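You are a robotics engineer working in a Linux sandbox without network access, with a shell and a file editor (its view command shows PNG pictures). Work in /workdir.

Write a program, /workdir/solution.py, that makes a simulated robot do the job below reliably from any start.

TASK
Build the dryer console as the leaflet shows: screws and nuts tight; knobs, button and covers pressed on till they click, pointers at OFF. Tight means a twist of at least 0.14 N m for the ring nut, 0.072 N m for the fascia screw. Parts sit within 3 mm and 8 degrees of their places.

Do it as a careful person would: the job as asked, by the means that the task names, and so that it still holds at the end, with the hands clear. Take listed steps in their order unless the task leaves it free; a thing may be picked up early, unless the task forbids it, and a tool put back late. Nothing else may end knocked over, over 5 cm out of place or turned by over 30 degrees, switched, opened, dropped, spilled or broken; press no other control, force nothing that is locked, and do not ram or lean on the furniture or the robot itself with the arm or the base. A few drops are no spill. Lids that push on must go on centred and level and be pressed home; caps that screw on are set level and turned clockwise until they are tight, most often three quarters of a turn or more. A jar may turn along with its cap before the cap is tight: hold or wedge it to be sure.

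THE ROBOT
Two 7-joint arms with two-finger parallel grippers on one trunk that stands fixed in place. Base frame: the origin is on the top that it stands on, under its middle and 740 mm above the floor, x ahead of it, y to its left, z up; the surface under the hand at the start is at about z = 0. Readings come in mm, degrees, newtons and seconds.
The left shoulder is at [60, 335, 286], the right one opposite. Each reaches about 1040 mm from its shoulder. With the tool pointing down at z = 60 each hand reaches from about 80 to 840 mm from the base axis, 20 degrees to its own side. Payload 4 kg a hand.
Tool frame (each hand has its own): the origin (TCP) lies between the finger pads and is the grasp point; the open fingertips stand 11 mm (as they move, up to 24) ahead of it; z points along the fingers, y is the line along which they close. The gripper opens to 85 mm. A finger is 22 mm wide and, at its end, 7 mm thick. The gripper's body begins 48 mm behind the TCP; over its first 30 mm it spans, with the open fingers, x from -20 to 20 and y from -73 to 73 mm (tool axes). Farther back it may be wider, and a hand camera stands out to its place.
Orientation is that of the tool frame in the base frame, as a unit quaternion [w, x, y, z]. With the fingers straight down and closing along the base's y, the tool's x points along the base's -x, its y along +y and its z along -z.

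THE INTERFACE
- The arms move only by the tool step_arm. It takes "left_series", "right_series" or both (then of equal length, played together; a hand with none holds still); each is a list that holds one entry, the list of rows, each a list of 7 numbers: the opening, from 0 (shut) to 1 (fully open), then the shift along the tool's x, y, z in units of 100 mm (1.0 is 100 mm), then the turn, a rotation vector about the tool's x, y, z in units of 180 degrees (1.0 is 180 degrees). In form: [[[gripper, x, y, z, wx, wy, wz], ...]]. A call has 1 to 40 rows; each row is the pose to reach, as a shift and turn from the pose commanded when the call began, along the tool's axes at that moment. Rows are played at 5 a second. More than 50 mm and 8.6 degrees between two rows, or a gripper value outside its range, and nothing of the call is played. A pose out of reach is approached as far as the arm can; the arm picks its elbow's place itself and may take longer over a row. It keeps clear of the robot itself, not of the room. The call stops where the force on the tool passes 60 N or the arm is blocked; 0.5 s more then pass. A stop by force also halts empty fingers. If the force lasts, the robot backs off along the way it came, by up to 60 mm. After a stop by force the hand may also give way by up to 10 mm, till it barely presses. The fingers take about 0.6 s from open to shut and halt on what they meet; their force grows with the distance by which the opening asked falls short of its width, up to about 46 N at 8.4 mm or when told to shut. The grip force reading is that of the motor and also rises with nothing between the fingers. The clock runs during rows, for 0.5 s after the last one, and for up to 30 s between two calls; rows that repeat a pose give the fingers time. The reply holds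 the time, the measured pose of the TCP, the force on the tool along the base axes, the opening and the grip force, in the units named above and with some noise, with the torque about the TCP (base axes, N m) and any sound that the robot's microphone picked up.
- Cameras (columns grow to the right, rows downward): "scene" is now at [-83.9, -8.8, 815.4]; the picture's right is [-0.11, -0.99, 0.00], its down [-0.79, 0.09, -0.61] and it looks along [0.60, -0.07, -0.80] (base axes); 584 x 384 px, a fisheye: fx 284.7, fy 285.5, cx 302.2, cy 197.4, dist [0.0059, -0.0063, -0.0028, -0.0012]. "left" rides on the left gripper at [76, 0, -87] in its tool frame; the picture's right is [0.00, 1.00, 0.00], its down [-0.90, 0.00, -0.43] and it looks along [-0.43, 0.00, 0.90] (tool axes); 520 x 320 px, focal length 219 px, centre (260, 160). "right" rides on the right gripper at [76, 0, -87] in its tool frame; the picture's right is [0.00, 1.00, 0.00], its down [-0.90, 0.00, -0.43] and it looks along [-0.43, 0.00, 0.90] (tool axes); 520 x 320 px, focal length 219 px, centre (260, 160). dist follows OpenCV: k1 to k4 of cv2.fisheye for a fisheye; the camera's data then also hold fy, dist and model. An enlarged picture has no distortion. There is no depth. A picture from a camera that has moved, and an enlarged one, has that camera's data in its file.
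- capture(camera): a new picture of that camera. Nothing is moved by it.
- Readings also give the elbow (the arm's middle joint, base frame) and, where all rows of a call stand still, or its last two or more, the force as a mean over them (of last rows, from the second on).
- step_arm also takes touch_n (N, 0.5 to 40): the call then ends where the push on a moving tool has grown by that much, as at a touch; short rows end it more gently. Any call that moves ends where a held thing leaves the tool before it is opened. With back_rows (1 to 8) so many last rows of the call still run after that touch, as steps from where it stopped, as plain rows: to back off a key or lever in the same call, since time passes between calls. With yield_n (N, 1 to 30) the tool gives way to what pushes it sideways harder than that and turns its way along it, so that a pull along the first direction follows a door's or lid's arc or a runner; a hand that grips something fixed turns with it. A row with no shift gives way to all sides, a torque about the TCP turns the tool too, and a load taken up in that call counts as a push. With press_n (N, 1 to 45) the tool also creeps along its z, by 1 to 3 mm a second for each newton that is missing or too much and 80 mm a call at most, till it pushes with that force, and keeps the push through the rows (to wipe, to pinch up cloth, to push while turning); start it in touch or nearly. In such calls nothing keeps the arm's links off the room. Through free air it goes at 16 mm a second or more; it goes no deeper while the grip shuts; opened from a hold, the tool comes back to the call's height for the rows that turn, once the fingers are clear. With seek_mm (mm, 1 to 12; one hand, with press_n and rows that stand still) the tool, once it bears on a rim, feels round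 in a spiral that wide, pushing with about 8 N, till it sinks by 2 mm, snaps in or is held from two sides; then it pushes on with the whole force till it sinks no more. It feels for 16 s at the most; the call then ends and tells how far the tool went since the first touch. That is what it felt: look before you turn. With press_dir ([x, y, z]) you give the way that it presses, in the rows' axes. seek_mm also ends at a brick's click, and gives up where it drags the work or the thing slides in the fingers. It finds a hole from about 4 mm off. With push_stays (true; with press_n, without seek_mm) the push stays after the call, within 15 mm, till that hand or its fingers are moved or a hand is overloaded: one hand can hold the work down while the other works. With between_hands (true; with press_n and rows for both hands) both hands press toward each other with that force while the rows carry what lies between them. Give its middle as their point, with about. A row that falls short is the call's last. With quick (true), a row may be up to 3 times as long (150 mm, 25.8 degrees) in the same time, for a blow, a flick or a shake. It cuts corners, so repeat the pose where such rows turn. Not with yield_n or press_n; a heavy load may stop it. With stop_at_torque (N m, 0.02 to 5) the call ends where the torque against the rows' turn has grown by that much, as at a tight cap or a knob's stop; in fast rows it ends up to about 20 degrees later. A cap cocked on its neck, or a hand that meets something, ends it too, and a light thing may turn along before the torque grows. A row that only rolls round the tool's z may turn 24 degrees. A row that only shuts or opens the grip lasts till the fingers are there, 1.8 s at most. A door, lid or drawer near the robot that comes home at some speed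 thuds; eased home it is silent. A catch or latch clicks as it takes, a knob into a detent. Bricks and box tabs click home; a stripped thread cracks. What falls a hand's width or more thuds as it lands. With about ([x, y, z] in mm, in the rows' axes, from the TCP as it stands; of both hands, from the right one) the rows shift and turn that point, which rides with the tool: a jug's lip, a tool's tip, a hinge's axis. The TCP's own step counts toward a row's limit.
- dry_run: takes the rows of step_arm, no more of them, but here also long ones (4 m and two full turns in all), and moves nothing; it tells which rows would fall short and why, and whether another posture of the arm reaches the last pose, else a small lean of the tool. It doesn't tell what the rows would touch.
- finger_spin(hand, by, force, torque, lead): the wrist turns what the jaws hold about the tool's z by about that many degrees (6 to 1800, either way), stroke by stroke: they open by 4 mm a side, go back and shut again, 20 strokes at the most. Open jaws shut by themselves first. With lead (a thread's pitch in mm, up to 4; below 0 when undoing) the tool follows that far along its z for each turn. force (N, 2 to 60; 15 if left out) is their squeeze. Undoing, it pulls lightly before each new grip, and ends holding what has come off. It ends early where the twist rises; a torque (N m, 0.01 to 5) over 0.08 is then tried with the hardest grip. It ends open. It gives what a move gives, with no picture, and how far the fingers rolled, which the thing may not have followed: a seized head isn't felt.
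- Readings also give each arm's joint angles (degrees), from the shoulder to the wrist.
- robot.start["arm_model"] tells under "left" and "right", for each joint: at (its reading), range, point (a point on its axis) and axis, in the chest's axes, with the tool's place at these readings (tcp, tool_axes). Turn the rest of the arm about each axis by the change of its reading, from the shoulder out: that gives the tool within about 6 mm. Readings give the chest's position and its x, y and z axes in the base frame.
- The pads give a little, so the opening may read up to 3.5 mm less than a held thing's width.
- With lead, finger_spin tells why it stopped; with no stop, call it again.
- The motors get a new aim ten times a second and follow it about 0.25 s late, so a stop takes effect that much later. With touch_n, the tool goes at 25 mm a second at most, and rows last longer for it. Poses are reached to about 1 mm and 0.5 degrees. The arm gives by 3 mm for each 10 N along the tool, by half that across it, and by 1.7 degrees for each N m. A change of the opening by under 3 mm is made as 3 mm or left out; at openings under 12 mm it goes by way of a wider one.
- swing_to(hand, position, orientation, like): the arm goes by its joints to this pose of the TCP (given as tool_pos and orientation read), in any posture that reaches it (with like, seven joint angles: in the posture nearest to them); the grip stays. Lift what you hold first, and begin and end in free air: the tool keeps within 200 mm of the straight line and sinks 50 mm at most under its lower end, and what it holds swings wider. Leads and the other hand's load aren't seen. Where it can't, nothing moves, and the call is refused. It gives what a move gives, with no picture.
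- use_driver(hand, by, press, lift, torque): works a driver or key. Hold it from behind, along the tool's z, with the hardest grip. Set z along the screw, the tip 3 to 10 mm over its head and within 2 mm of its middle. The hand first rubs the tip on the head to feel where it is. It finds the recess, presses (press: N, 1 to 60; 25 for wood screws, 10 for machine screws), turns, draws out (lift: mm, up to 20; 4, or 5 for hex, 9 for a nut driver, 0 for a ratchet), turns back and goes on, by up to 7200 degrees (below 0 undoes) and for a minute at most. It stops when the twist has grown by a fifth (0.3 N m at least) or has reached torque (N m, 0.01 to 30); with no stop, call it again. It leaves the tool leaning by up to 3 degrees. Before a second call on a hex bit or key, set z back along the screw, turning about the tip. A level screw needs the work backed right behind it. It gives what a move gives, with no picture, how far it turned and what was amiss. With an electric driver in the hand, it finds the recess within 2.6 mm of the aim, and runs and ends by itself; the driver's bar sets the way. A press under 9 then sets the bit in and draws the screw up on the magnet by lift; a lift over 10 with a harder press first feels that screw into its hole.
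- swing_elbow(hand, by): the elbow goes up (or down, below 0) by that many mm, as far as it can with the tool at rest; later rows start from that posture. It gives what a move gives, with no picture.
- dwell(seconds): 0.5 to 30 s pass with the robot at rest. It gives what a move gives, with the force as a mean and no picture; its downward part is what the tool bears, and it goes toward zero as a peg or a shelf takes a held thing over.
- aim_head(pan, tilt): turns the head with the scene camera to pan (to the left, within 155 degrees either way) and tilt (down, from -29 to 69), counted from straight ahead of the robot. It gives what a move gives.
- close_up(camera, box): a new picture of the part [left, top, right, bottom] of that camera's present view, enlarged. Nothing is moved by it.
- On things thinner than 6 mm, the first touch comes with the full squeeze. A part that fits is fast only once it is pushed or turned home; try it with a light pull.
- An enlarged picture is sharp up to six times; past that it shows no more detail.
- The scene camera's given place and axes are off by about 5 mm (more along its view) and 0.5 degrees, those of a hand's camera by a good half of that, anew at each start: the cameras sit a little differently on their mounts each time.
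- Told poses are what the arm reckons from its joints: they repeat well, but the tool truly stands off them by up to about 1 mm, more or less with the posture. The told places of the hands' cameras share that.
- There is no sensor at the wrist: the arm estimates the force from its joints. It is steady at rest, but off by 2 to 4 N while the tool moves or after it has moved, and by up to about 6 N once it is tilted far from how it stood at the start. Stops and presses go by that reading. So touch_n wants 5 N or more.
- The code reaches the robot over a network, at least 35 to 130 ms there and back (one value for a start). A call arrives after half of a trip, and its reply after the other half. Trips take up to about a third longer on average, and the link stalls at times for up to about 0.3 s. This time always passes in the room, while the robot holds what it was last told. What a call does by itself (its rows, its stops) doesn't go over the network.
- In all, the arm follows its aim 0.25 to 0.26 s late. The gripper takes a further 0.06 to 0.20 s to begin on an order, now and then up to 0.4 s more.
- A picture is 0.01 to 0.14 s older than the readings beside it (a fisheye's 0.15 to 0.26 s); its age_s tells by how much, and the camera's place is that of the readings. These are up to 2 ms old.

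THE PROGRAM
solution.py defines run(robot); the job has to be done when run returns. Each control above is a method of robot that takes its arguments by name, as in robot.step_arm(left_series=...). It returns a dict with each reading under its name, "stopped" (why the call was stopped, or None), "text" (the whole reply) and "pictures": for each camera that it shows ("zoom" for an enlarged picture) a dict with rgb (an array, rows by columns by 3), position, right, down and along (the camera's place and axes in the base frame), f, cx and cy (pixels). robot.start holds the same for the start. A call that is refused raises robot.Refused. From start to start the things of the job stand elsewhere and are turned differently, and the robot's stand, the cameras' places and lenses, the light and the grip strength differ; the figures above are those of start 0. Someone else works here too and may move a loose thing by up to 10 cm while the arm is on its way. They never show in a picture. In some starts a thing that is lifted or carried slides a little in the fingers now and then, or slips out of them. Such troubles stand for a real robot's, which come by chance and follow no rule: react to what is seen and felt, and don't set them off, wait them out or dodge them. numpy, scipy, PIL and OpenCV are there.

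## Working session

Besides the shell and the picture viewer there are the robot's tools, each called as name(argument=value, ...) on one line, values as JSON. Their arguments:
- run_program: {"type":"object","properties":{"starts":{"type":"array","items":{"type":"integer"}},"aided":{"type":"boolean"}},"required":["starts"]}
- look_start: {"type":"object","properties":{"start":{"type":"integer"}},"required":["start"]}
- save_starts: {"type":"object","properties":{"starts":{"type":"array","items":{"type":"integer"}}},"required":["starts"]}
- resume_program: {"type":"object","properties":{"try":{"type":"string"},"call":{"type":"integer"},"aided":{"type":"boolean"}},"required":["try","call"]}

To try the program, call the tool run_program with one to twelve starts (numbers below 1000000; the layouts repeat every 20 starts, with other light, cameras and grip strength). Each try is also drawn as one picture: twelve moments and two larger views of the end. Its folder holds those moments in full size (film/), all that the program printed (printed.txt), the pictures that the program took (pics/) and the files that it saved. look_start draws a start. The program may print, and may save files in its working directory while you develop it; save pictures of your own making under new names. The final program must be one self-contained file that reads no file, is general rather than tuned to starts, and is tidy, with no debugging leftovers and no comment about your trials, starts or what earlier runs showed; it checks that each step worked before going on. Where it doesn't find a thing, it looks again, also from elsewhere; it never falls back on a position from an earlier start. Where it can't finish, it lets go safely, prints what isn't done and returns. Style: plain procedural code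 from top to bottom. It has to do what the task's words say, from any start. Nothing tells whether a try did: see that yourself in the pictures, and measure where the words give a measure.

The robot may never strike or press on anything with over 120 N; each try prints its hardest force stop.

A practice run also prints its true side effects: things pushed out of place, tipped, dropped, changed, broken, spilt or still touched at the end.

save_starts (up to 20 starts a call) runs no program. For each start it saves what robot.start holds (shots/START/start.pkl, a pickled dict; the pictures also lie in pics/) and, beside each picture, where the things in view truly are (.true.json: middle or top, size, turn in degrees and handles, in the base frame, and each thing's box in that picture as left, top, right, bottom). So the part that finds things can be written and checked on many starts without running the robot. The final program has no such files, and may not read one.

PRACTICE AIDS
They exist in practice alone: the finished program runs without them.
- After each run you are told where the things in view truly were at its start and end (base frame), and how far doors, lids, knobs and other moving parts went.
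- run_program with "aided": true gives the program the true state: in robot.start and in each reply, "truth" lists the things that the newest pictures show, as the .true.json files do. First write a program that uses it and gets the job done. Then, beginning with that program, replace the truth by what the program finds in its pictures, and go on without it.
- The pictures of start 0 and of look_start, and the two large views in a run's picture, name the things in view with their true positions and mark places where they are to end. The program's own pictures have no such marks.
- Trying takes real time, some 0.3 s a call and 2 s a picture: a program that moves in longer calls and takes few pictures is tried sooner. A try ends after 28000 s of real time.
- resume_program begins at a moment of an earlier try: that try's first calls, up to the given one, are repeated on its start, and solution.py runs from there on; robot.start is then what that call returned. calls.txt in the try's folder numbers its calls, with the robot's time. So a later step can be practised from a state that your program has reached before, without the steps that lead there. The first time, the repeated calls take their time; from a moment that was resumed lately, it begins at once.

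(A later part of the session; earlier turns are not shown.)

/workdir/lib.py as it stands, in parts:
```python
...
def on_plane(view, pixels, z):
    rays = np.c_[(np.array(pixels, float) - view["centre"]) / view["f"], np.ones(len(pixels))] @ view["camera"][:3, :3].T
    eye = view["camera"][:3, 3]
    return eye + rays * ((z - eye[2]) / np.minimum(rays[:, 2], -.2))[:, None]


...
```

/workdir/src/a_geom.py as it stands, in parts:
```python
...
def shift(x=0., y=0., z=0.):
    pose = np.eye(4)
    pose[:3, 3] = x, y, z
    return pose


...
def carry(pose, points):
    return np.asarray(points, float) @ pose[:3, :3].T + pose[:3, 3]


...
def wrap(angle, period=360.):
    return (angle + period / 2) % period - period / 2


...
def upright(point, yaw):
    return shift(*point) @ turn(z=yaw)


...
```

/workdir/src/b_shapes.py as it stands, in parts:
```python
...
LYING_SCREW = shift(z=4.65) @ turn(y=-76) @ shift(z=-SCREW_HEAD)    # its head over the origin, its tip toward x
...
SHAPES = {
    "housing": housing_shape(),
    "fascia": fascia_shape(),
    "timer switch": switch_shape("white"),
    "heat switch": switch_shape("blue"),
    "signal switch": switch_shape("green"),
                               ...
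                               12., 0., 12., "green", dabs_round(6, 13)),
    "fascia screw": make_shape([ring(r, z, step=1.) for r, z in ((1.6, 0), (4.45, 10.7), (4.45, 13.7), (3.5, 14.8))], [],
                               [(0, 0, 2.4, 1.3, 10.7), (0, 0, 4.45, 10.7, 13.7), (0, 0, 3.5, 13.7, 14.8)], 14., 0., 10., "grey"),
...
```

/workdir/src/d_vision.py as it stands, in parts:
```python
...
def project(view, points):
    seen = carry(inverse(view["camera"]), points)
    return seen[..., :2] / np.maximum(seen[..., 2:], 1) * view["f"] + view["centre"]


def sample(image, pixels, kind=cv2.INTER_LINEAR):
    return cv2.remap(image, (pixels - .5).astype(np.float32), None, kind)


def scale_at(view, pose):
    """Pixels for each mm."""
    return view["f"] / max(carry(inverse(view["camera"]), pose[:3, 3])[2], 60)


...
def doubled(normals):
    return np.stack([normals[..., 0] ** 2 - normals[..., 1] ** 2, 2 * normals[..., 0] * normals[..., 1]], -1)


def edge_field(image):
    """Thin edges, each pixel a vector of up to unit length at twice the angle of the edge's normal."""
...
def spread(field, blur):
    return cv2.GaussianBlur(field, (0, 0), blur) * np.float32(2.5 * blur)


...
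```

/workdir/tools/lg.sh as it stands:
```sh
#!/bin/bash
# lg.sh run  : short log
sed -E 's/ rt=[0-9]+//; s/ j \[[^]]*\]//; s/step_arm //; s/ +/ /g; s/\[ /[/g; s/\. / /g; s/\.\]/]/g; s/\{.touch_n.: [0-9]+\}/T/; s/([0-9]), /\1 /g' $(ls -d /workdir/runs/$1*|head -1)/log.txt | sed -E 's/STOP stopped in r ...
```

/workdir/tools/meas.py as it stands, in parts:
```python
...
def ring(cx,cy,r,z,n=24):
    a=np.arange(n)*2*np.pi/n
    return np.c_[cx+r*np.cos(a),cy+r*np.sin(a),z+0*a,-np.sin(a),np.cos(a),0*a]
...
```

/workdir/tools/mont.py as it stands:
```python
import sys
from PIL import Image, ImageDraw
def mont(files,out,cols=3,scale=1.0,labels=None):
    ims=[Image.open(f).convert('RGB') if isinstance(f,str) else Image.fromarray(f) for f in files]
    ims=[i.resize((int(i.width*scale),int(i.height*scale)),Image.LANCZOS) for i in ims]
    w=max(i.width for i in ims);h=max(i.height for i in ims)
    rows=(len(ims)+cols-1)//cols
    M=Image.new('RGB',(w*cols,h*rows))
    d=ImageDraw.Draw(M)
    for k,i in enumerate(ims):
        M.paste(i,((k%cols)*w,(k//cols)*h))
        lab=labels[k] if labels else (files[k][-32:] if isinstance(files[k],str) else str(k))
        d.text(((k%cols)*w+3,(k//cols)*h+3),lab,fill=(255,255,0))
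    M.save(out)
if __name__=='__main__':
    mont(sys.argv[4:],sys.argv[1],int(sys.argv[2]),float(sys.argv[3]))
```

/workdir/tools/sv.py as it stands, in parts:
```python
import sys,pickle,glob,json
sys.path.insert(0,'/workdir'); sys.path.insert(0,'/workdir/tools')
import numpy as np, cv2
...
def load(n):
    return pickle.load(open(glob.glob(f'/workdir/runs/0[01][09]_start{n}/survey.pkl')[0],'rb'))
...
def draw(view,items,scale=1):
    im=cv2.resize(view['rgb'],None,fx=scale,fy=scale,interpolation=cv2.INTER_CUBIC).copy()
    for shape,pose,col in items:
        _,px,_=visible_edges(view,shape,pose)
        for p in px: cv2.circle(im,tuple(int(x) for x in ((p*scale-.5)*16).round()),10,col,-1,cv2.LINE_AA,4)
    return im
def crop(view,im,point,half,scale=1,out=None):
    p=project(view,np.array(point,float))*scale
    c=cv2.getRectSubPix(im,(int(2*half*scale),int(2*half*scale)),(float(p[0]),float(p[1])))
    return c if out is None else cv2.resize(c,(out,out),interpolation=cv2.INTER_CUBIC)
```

View /workdir/view/a.png

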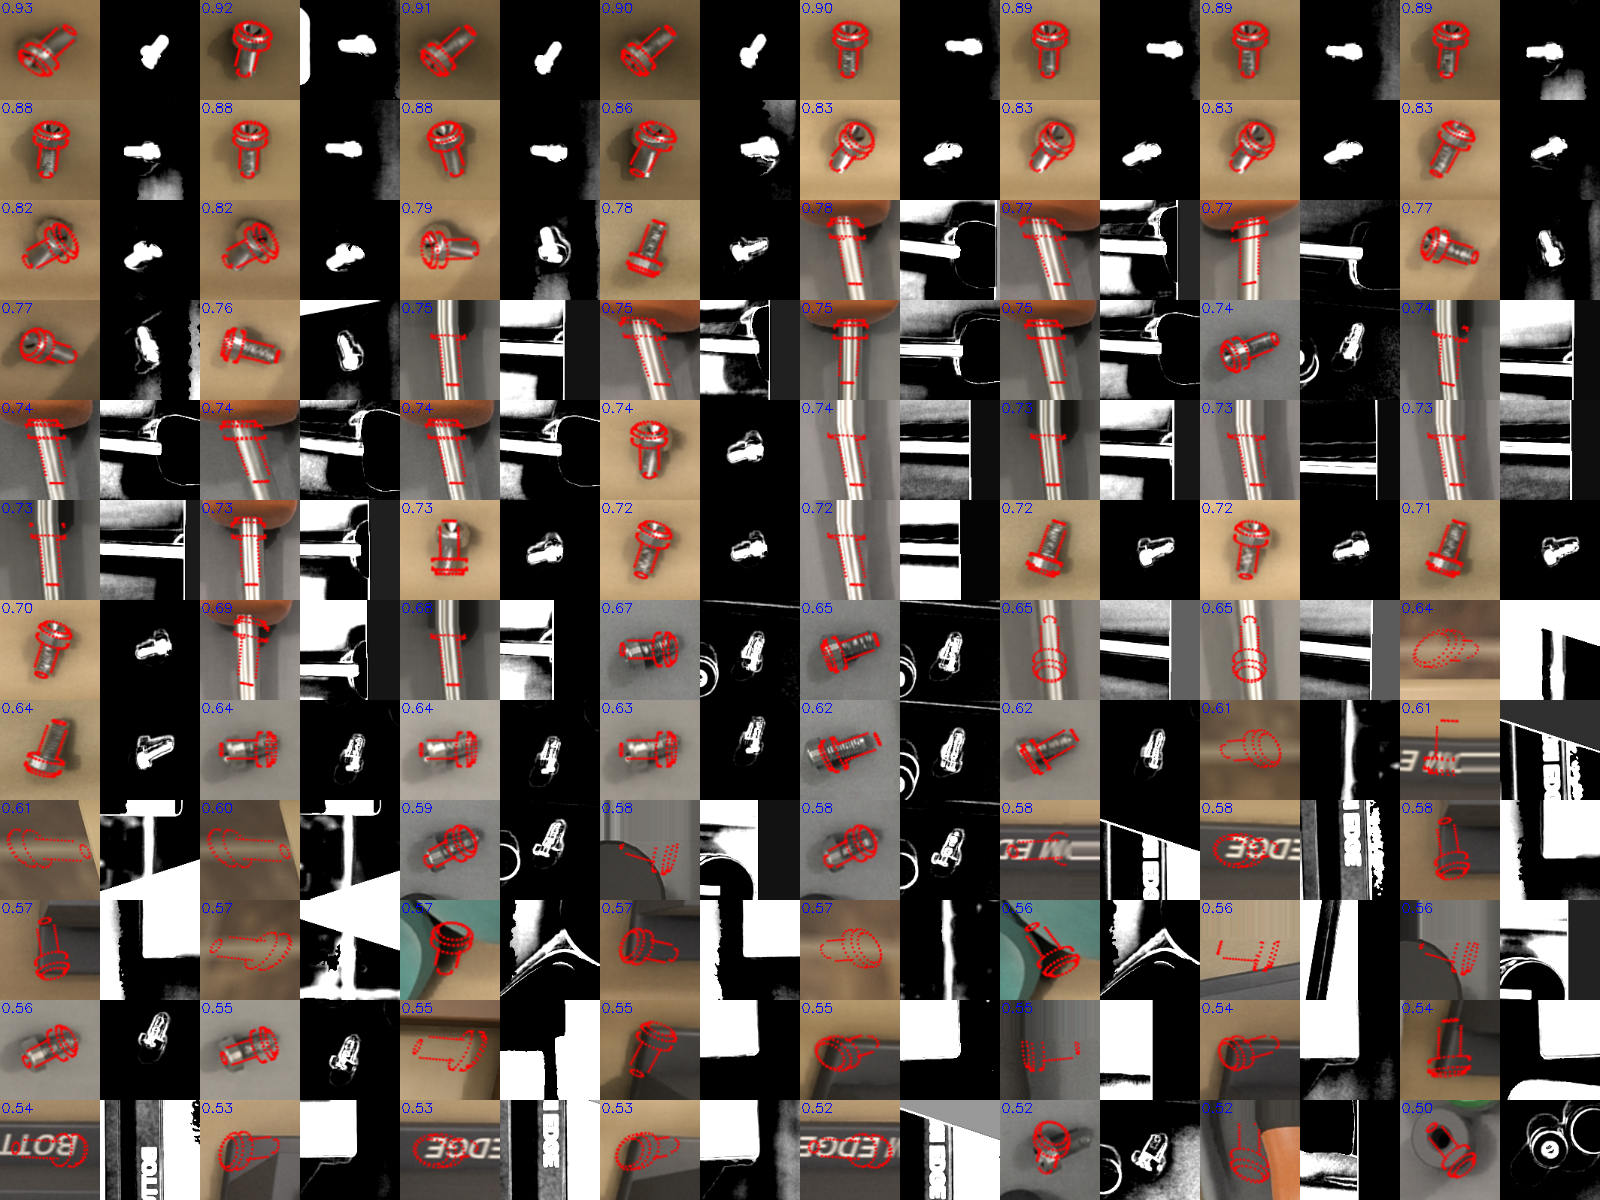

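```bash
cd /workdir && cat > /tmp/sc.py <<'E'
import sys,time; sys.path.insert(0,'/workdir/tools')
from sv import *
def screw_outline(view,pose,z,cell,radius):
    """Distance from the outline of a screw (below 0 inside) as the camera throws it on the level z, round its middle."""
    mask=np.zeros((2*radius+1,)*2,np.uint8); middle=carry(pose,[0,0,8])[:2]
    for rings in (((1.6,0),(2.4,1.3),(2.4,10.7)),((4.45,10.7),(4.45,13.7),(3.5,14.8))):
        points=np.vstack([ring(r,h,step=1.)[:,:3] for r,h in rings])
        spots=(on_plane(view,project(view,carry(pose,points)),z)[:,:2]-middle)/cell+radius
        cv2.fillConvexPoly(mask,cv2.convexHull(np.round(spots*16).astype(np.int32)),1,shift=4)
    return cv2.GaussianBlur(cv2.distanceTransform(1-mask,cv2.DIST_L2,5)-cv2.distanceTransform(mask,cv2.DIST_L2,5)+.5,(0,0),1)*cell
def detect(view,point,level,show=False):
    cell,radius,z=.3,45,level+3.7
    x,y=np.meshgrid(*(c+np.arange(-75,76)*cell for c in point[:2]))
    points=np.dstack([x,y,np.full_like(x,z)])
    density=scale_at(view,shift(*point))*cell
    patch=sample(cv2.GaussianBlur(view['rgb'].astype(np.float32),(0,0),max(.7,.6*density)),project(view,points))
    logs=np.log(patch+12); light=logs.mean(2); tint=cv2.GaussianBlur(logs[...,0]-logs[...,2],(0,0),1)
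    busy=np.clip((cv2.morphologyEx(light,cv2.MORPH_GRADIENT,np.ones((3,3)))-.08)/.25,0,1)
    ground=np.median(tint)
    paler=np.clip((ground-tint-.1)/.1,0,1)
    bright=np.clip((light-np.median(light)-.15)/.15,0,1)
    metal=(np.maximum(np.maximum(busy,paler),bright)*(tint<.45)*(tint>-.15)).astype(np.float32)
    field=spread(edge_field(logs*40),.8)
    res=[]
    for yaw in range(0,360,10):
        pose=upright([*point[:2],level],yaw)@shift(x=-4)@LYING_SCREW
        d=screw_outline(view,pose,z,cell,radius)
        inside,outside,rim=d<0,(d>.8)&(d<3.5),abs(d)<.2
        n=np.dstack(np.gradient(d)[::-1]); n=doubled(n/(np.linalg.norm(n,axis=2,keepdims=True)+1e-9))*rim[...,None]/rim.sum()
        a=cv2.matchTemplate(metal,(inside/inside.sum()-outside/outside.sum()).astype(np.float32),cv2.TM_CCORR)
        b=cv2.matchTemplate(field,n.astype(np.float32),cv2.TM_CCORR)
        s=a+W*b
        r,c=np.unravel_index(s.argmax(),s.shape)
        res.append((s[r,c],a[r,c],b[r,c],yaw,r+radius,c+radius))
    q,a,b,yaw,r,c=max(res); flip=max(t[0] for t in res if abs(wrap(t[3]-yaw))>60)
    base=upright([*points[r,c,:2],level],yaw)
    ends=[sample(metal,(carry(base,[(s*u,v,0) for u in (10.5,11.5,12.5,13.5) for v in (-1.5,0,1.5)])[None,:,:2]-points[0,0,:2])/cell+.5).mean() for s in (-1,1)]
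    return base@shift(x=-4)@LYING_SCREW,q-.25*sum(ends),a,b,q-flip,ends
W=float(sys.argv[1]) if __name__=='__main__' else 1
if __name__=='__main__':
    R=[]; t=time.time()
    for d in sys.argv[2:]:
      for f in sorted(glob.glob(f'/workdir/runs/{d}*/v*.pkl')):
        v=pickle.load(open(f,'rb'))
        if 'point' not in v: continue
        p=v['point']; level=v.get('level',2.)
        pose,q,a,b,m,ends=detect(v,p,level); v['covers']=[]
        h=14*scale_at(v,pose)
        c=crop(v,draw(v,[(SHAPES['fascia screw'],pose,(255,0,0))]),carry(pose,[0,0,8]),h,1,130).copy(); cv2.putText(c,f'{q:.2f} m{m:.2f}',(1,12),0,.45,(0,0,255),1); cv2.putText(c,f'{a:.2f} {b:.2f} {sum(ends):.1f}',(1,126),0,.45,(0,0,255),1)
        R.append((q,c))
    R.sort(key=lambda r:-r[0]); print(len(R),time.time()-t)
    ims=[r[1] for r in R[:84]]; ims+=[ims[0]*0]*(84-len(ims)); w=12
    cv2.imwrite('/workdir/view/a.png',np.vstack([np.hstack(ims[i:i+w]) for i in range(0,84,w)])[...,::-1])
E
python3 /tmp/sc.py 1.5 024
```

```text
256 29.949864625930786
```

View /workdir/view/a.png

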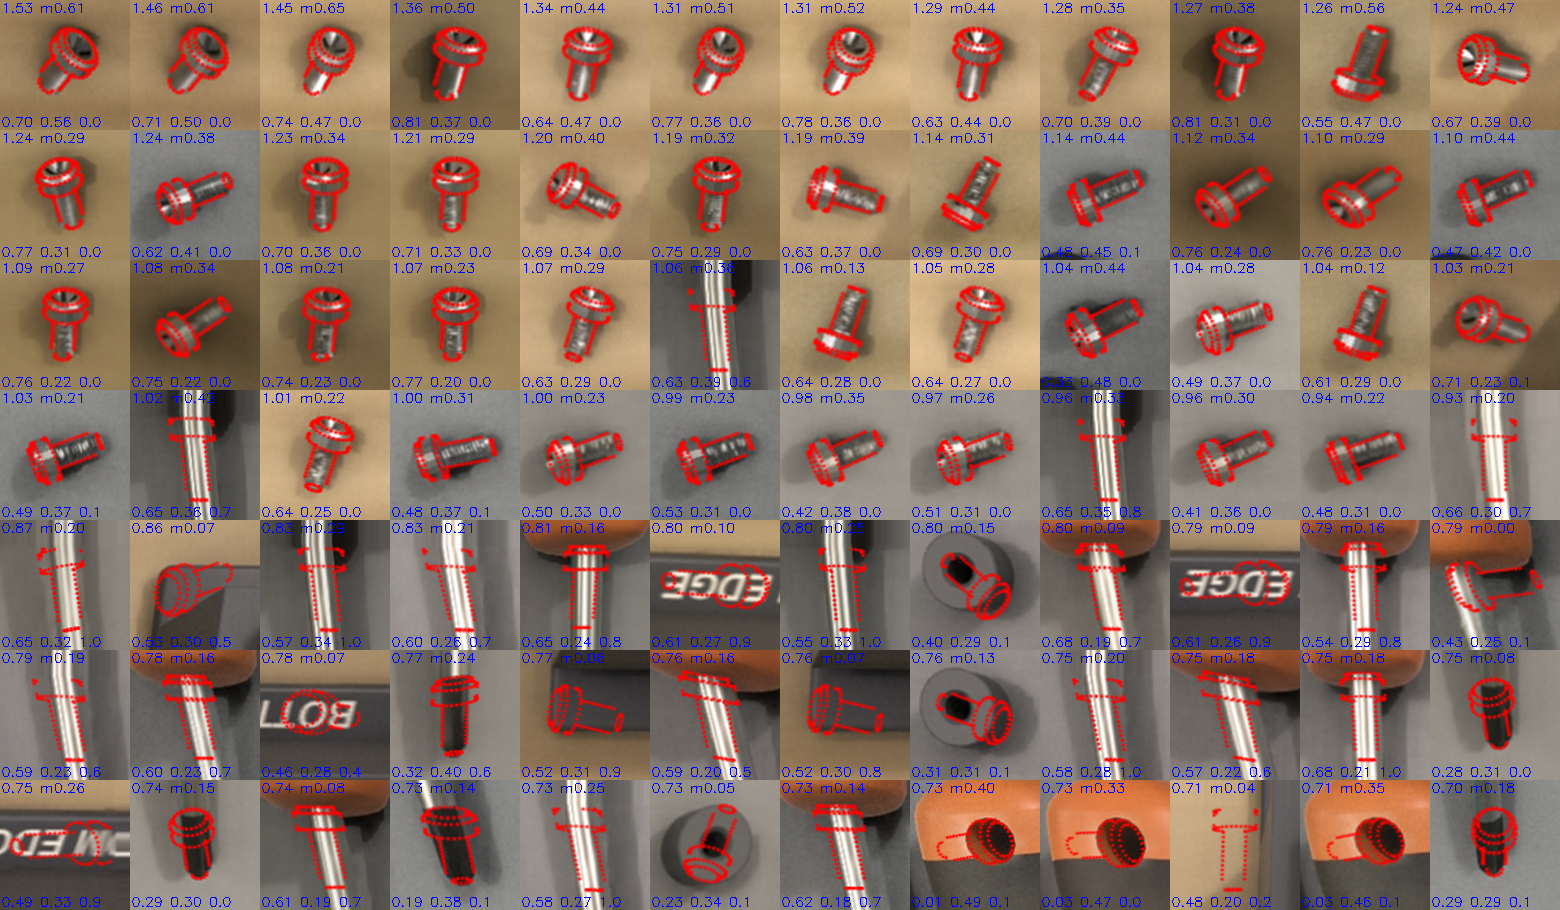

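```bash
cd /workdir && tools/lg.sh 024_start0 230 | sed -n '/step 0/,/step 2/p;/step 6/,/step 7/p' | grep -v SURVEY; tools/lg.sh 024_start2 260 | sed -n '/step 1/,/step 2/p' | head -16
```

```text
== step 0 timer switch call 48 t=59.1
 plan right w 45.9 hand [636 -506 42 186 0 0] target [-155 0 5 0 0 0] 0.0s
49 t=72.9 travel<approach r 6 [635.9 -505.5 87.3] F [0.6 -0.6 1.2] w 45.9 0.1 
 fit v017 timer switch q=0.07 [633.1 -508.4 4 -0.1 -0.1 97.8] d [-1.6 2.9 0 -0.1 -0 1.7] 
 fit v017 timer switch q=0.18 [625 -497.5 4.9 0.7 0.2 89.9] d [10.1 9.8 0.9 0.6 -0.4 -6.2] W
!! MISHAP it isn't where it was
51 t=73.9 back_off<back_off r 1 [634.9 -505.9 115.2] F [-1.0 -2.1 -1.0] w 45.9 0.1 
52 t=76.1 travel<survey r 6 [595.3 -507.2 250.9] F [0.6 -0.3 -0.6] w 84.8 0.1 
 plan right w 39.9 hand [624 -477 42 179 0 0] target [-155 0 5 0 0 0] 0.1s
58 t=86.0 travel<approach r 6 [624.6 -477.1 85.7] F [2.1 -1.9 -1.1] w 40.3 0.0 
 fit v018 timer switch q=0.65 [624.9 -477.5 4.5 -0.1 -0.2 89.2] d [-0.2 -0.5 0.5 -0.1 -0.1 0.3] 
 plan right w 39.9 hand [625 -477 43 179 0 0] target [-155 0 5 0 0 0] 0.1s
60 t=87.1 take<bring r 1 [625.8 -477.5 62.5] F [0.8 -1.1 0.0] w 40.3 0.1 
61 t=88.6 feel_down<take r 1 T [624.5 -476.7 42.3] F [1.0 -2.0 -0.4] w 40.3 0.0 
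62 t=89.7 take<bring r 1 [624.6 -476.8 42.7] F [1.1 -2.2 0.4] w 33.9 46.1 
63 t=92.2 travel<line_up r 8 [531.3 -285.6 76.8] F [2.4 0.1 -2.0] w 33.9 45.7 
 fit v019 timer switch q=0.65 [532 -285 38.8 0.4 -0.3 99 ] d [0.6 0 -0.3 0.1 0.1 0.1] 
 fit v019 housing q=0.70 [507.9 -132.7 0.4 -0.3 -0.2 99.1] d [-0.6 -0.7 0.7 -0.3 0.1 -0 ] 
65 t=93.8 feel_down<line_up r 1 T [531.9 -285.8 56.4] F [0.6 -1.1 -0.8] w 33.9 45.7 
 fit v020 timer switch q=0.62 [532.7 -285.7 18.7 -0 0.1 98.9] d [-0.2 -0 -0.1 0 -0.3 0 ] 
 fit v020 housing q=0.74 [507.9 -132.5 0.6 -0.3 -0.2 99.1] d [0.2 -0.1 0.8 -0.3 0.1 0 ] 
67 t=94.7 lower<bring r 1 [531.3 -286.1 54.3] F [1.3 -1.4 -0.4] w 33.9 46.1 
68 t=95.8 feel_down<lower r 1 T [531.5 -286.2 43.5] F [-0.4 -3.6 4.6] w 33.9 46.2 
69 t=97.6 release<bring r 2 [531.3 -286.2 43.5] F [0.4 -3.2 -0.5] w 42.8 0.2 
70 t=98.6 release<bring r 2 [532.0 -286.4 87.0] F [0.1 -1.0 -2.3] w 42.8 0.0 
 fit v021 housing q=0.73 [507.6 -132.7 0.5 -0.3 -0.2 99.1] d [-0.1 0.4 0.7 -0.3 0.1 0 ] 
 fit v021 timer switch q=0.61 [532.6 -285.8 6.1 -0.2 -0.2 99.4] d [-0 -0.5 0.5 0.1 -0.1 0.3] 
 fit v021 timer switch q=0.62 [532.5 -285.7 6.8 0.7 0.5 99.4] d [0.1 -0.5 1.2 1 -0.3 0.3] W
== step 1 heat switch call 71 t=98.6
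 plan right w 45.9 hand [564 -514 42 186 0 0] target [-82 0 5 0 0 0] 0.0s
72 t=101.2 travel<approach r 8 [564.3 -514.0 86.0] F [0.4 -0.9 0.1] w 45.6 0.0 
 fit v022 heat switch q=0.69 [563.8 -513.8 4.2 0 -0 96.5] d [0.2 0.1 0.2 -0 -0 0.1] 
 plan right w 45.9 hand [564 -514 42 187 0 0] target [-82 0 5 0 0 0] 0.0s
74 t=102.1 take<bring r 1 [563.4 -513.7 60.8] F [-0.4 -1.6 -1.2] w 45.6 0.1 
75 t=103.4 feel_down<take r 1 T [563.9 -513.3 41.9] F [0.1 -1.4 0.9] w 45.6 0.1 
76 t=105.0 take<bring r 1 [563.8 -513.4 42.7] F [-0.1 -1.8 0.3] w 33.9 45.5 
77 t=107.9 travel<line_up r 10 [519.6 -213.6 77.4] F [0.6 -2.6 -2.4] w 33.9 45.6 
 fit v023 heat switch q=0.59 [519 -213.3 38.2 -0.4 -2 99.2] d [-1.1 0.1 0.5 0.5 1.1 0 ] 
 fit v023 housing q=0.64 [507.6 -132.9 0.1 -0.2 -0.2 99 ] d [-0.2 0.3 0.1 -0.2 0 -0.1] 
79 t=109.5 feel_down<line_up r 1 T [520.2 -214.1 56.2] F [1.0 -1.3 -1.8] w 33.9 45.9 
 fit v024 heat switch q=0.54 [519.1 -214.4 17.3 -0.6 -0.2 99.3] d [-0.4 -0.1 0.2 0.2 0 -0 ] 
 fit v024 housing q=0.68 [508 -132.4 0.9 -0.2 -0.3 99 ] d [0.5 -0.4 0.9 -0.3 -0 -0 ] 
81 t=110.5 lower<bring r 1 [523.1 -212.3 56.3] F [0.6 -3.3 -1.5] w 33.9 45.9 
82 t=111.5 feel_down<lower r 1 T [522.8 -213.3 52.6] F [0.6 -1.2 -0.9] w 33.9 45.7 TOUCH 
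83 t=112.3 lower<bring r 1 [522.8 -213.3 55.7] F [0.2 -1.2 -1.0] w 33.9 44.9 
84 t=113.1 lower<bring r 1 [522.9 -211.8 54.4] F [0.3 -0.4 -0.7] w 33.9 44.9 
85 t=114.2 feel_down<lower r 1 T [524.3 -212.6 52.6] F [0.9 -0.6 0.2] w 33.9 46.0 TOUCH 
86 t=115.0 lower<bring r 1 [523.1 -212.5 54.6] F [2.1 -0.4 -1.4] w 33.9 46.1 
87 t=115.8 lower<bring r 1 [521.2 -213.0 55.0] F [2.6 -0.6 -2.4] w 33.9 45.2 
88 t=116.9 feel_down<lower r 1 T [520.7 -213.7 43.5] F [0.8 -3.2 2.2] w 33.9 46.2 
89 t=118.5 release<bring r 2 [520.7 -213.7 43.4] F [1.4 -0.7 -1.6] w 42.8 0.1 
90 t=119.4 release<bring r 2 [521.5 -213.0 87.6] F [0.4 0.2 0.4] w 42.8 0.0 
 fit v025 housing q=0.65 [507.3 -132.5 0.3 -0.1 -0.2 99 ] d [-0 0.8 0.2 -0.2 -0 0 ] 
 fit v025 heat switch q=0.59 [520.4 -213.5 5.7 -0.1 -0.1 99.8] d [0 -0.2 0.5 0.1 0.1 0.8] 
 fit v025 heat switch q=0.60 [520.3 -213.4 6.5 0.8 0.9 100.1] d [0 -0.2 1.3 1.2 0 1.1] W
== step 2 signal switch call 91 t=119.4
== step 6 fascia call 154 t=195.2
 plan right w 70.0 hand [672 -126 38 273 0 -0] target [0 0 33 0 0 0] 0.0s
155 t=198.7 travel<approach r 13 [673.0 -126.7 82.3] F [0.8 -2.5 -0.9] w 70.8 0.2 
 fit v042 fascia q=0.86 [672.6 -126 17.7 -0 -0 92.7] d [0.4 -0.6 0.2 0.1 0.3 -0.1] 
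 plan right w 70.0 hand [673 -126 38 273 0 0] target [0 0 33 0 0 0] 0.0s
157 t=199.8 take<bring r 1 [671.0 -125.5 47.1] F [0.6 -0.8 -1.2] w 70.8 0.0 
158 t=200.7 feel_down<take r 1 T [673.8 -125.8 39.0] F [-0.2 -1.6 -1.0] w 70.8 0.0 
159 t=202.8 take<bring r 1 [674.9 -124.9 45.5] F [-0.3 -2.7 1.2] w 0.0 36.7 STOP stopped in row 1 (right hand): the held thing left the tool; the commanded pose is now the measured one
!! MISHAP it slipped from the fingers
160 t=203.9 back_off<back_off r 2 [674.7 -124.7 114.7] F [-0.5 -1.8 1.0] w 0.0 36.8 
 plan right w 70.0 hand [673 -126 38 273 0 0] target [0 0 33 0 0 0] 0.0s
161 t=205.2 travel<approach r 1 [672.3 -126.7 82.7] F [-1.3 -2.0 0.1] w 70.0 0.0 
 fit v043 fascia q=0.13 [672.4 -126.5 17.8 -0.2 0.1 92.9] d [-0.5 0.3 0.1 -0.1 0.2 0.1] 
 fit v043 fascia q=0.20 [664.1 -132.2 20.7 -3.7 1.3 93.2] d [-5.8 8.8 3 -1.4 3.2 0.5] W
!! MISHAP it isn't where it was
163 t=206.2 back_off<back_off r 1 [672.8 -126.3 115.2] F [0.1 -0.8 -0.8] w 70.0 0.0 
164 t=210.3 travel<survey r 15 [632.2 -126.0 249.8] F [-1.2 0.2 -0.8] w 85.1 0.0 
 plan right w 70.0 hand [700 -122 37 273 0 0] target [0 0 33 0 0 0] 0.0s
170 t=218.7 travel<approach r 15 [700.3 -122.6 81.6] F [0.7 -1.9 0.6] w 70.0 0.1 
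 fit v044 fascia q=0.88 [700.2 -123.1 16.4 0.2 0.1 92.6] d [-0.7 -0.1 0 0.1 -0.1 -0.1] 
 plan right w 70.0 hand [700 -123 37 273 0 0] target [0 0 33 0 0 0] 0.0s
172 t=219.8 take<bring r 1 [700.5 -123.8 47.6] F [0.3 0.0 0.1] w 70.0 0.0 
173 t=220.8 feel_down<take r 1 T [700.7 -122.9 36.5] F [-0.7 -0.5 -0.2] w 70.0 0.0 
174 t=222.5 take<bring r 1 [700.6 -122.8 36.8] F [-1.3 -0.9 0.2] w 58.0 45.7 
175 t=224.8 travel<line_up r 8 [506.4 -133.0 93.0] F [1.1 -2.1 -1.0] w 58.0 45.7 
 fit v045 fascia q=0.87 [506.1 -134 72.5 -0.2 0.4 99.3] d [-0.5 -0 0.1 0.1 -0.2 -0 ] 
 fit v045 housing q=0.00 [507.1 -132.8 0 -0 -0 98.9] d [-0 -0.4 0 -0 -0 -0.1] 
 fit v045 housing q=0.00 [507.1 -132.8 0 -0 -0 98.9] d [-0 -0.5 0 -0 -0 -0.1] W
177 t=226.5 feel_down<line_up r 1 T [506.8 -132.1 72.5] F [1.0 -1.6 -0.2] w 58.0 46.9 
 fit v046 fascia q=0.88 [506.4 -132.2 52.3 -0.3 0 99 ] d [0.4 0 -0.4 0.1 -0.2 -0 ] 
 fit v046 housing q=0.55 [506.6 -131.4 0.6 -0.1 -0.2 99.1] d [1.5 0 0.6 -0.2 -0 0.1] 
179 t=227.5 lower<bring r 1 [505.3 -131.0 70.6] F [0.6 -1.4 -1.1] w 58.0 45.6 
180 t=229.3 feel_down<lower r 1 T [507.4 -131.2 53.7] F [0.9 -1.3 0.4] w 58.0 46.0 TOUCH 
181 t=230.5 release<bring r 2 [507.3 -131.3 53.6] F [1.1 -1.2 -0.1] w 66.4 0.1 
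182 t=232.0 release<bring r 1 [506.8 -131.8 97.8] F [-0.3 0.2 1.3] w 66.4 0.1 
 fit v047 housing q=0.52 [506.8 -132.9 0.2 -0.1 -0 99 ] d [-1.6 0 0.2 -0.1 0 -0.1] 
 fit v047 fascia q=0.88 [506.8 -131.5 33.7 -0 -0.1 99.3] d [1.5 -0.2 0.5 -0 -0.1 0.3] 
== step 7 fascia screw call 183 t=232.0
== step 1 heat switch call 64 t=89.5
 plan right w 45.9 hand [517 -635 42 178 0 0] target [-82 0 5 0 0 0] 0.0s
65 t=92.0 travel<approach r 8 [517.8 -635.1 86.7] F [-0.4 -1.1 0.9] w 45.6 0.0 
 fit v022 heat switch q=0.63 [517.8 -634.4 4.2 0 0.1 88.4] d [0.3 -0.6 0.2 0 0 0.1] 
 fit v022 heat switch q=0.63 [518.1 -634.5 5 0.1 0.3 88.3] d [0.2 -1 1 0.2 0.1 0 ] W
 plan right w 45.9 hand [518 -634 43 178 0 0] target [-82 0 5 0 0 0] 0.0s
67 t=93.0 take<bring r 1 [518.2 -633.7 61.2] F [-1.2 -1.4 3.2] w 45.6 0.1 
68 t=94.3 feel_down<take r 1 T [517.9 -634.7 42.8] F [-0.5 -0.8 1.2] w 45.6 0.1 
69 t=95.5 take<bring r 1 [517.2 -635.2 42.8] F [0.0 -1.0 1.5] w 34.0 47.1 
70 t=97.0 travel<line_up r 11 [504.9 -575.0 115.8] F [-1.5 -0.7 3.8] w 0.0 29.1 STOP stopped in row 4 (right hand): the held thing left the tool; the commanded pose is now the measured one
!! MISHAP it slipped from the fingers
71 t=99.6 travel<survey r 7 [464.7 -574.9 310.2] F [-2.1 -0.9 2.2] w 84.8 0.2 
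 SURVEY p05 {'housing': [461.0 -231.0 83.0], 'switch ': [538.0 -589.0 88.0], 'knob tr': [532.0 125.0 94.0], 'leaflet': [328.0 -111.0 92.0]} [('end cover', 436 -582 0.48), ('fascia sc', 561 187 0.55), ('ring nut', 524 121 0.84), ('ring nut', 590 124 0.87), ('ri
 plan right w 45.9 hand [522 -638 42 180 0 0] target [-82 0 5 0 0 0] 0.0s
77 t=109.2 travel<approach r 7 [521.8 -639.2 86.3] F [-0.4 0.9 1.8] w 46.0 0.2 
 fit v023 heat switch q=0.64 [521.5 -638.3 4.3 0.1 0.1 90.3] d [-0.1 0.2 0.3 0.1 0 0.1] 
```

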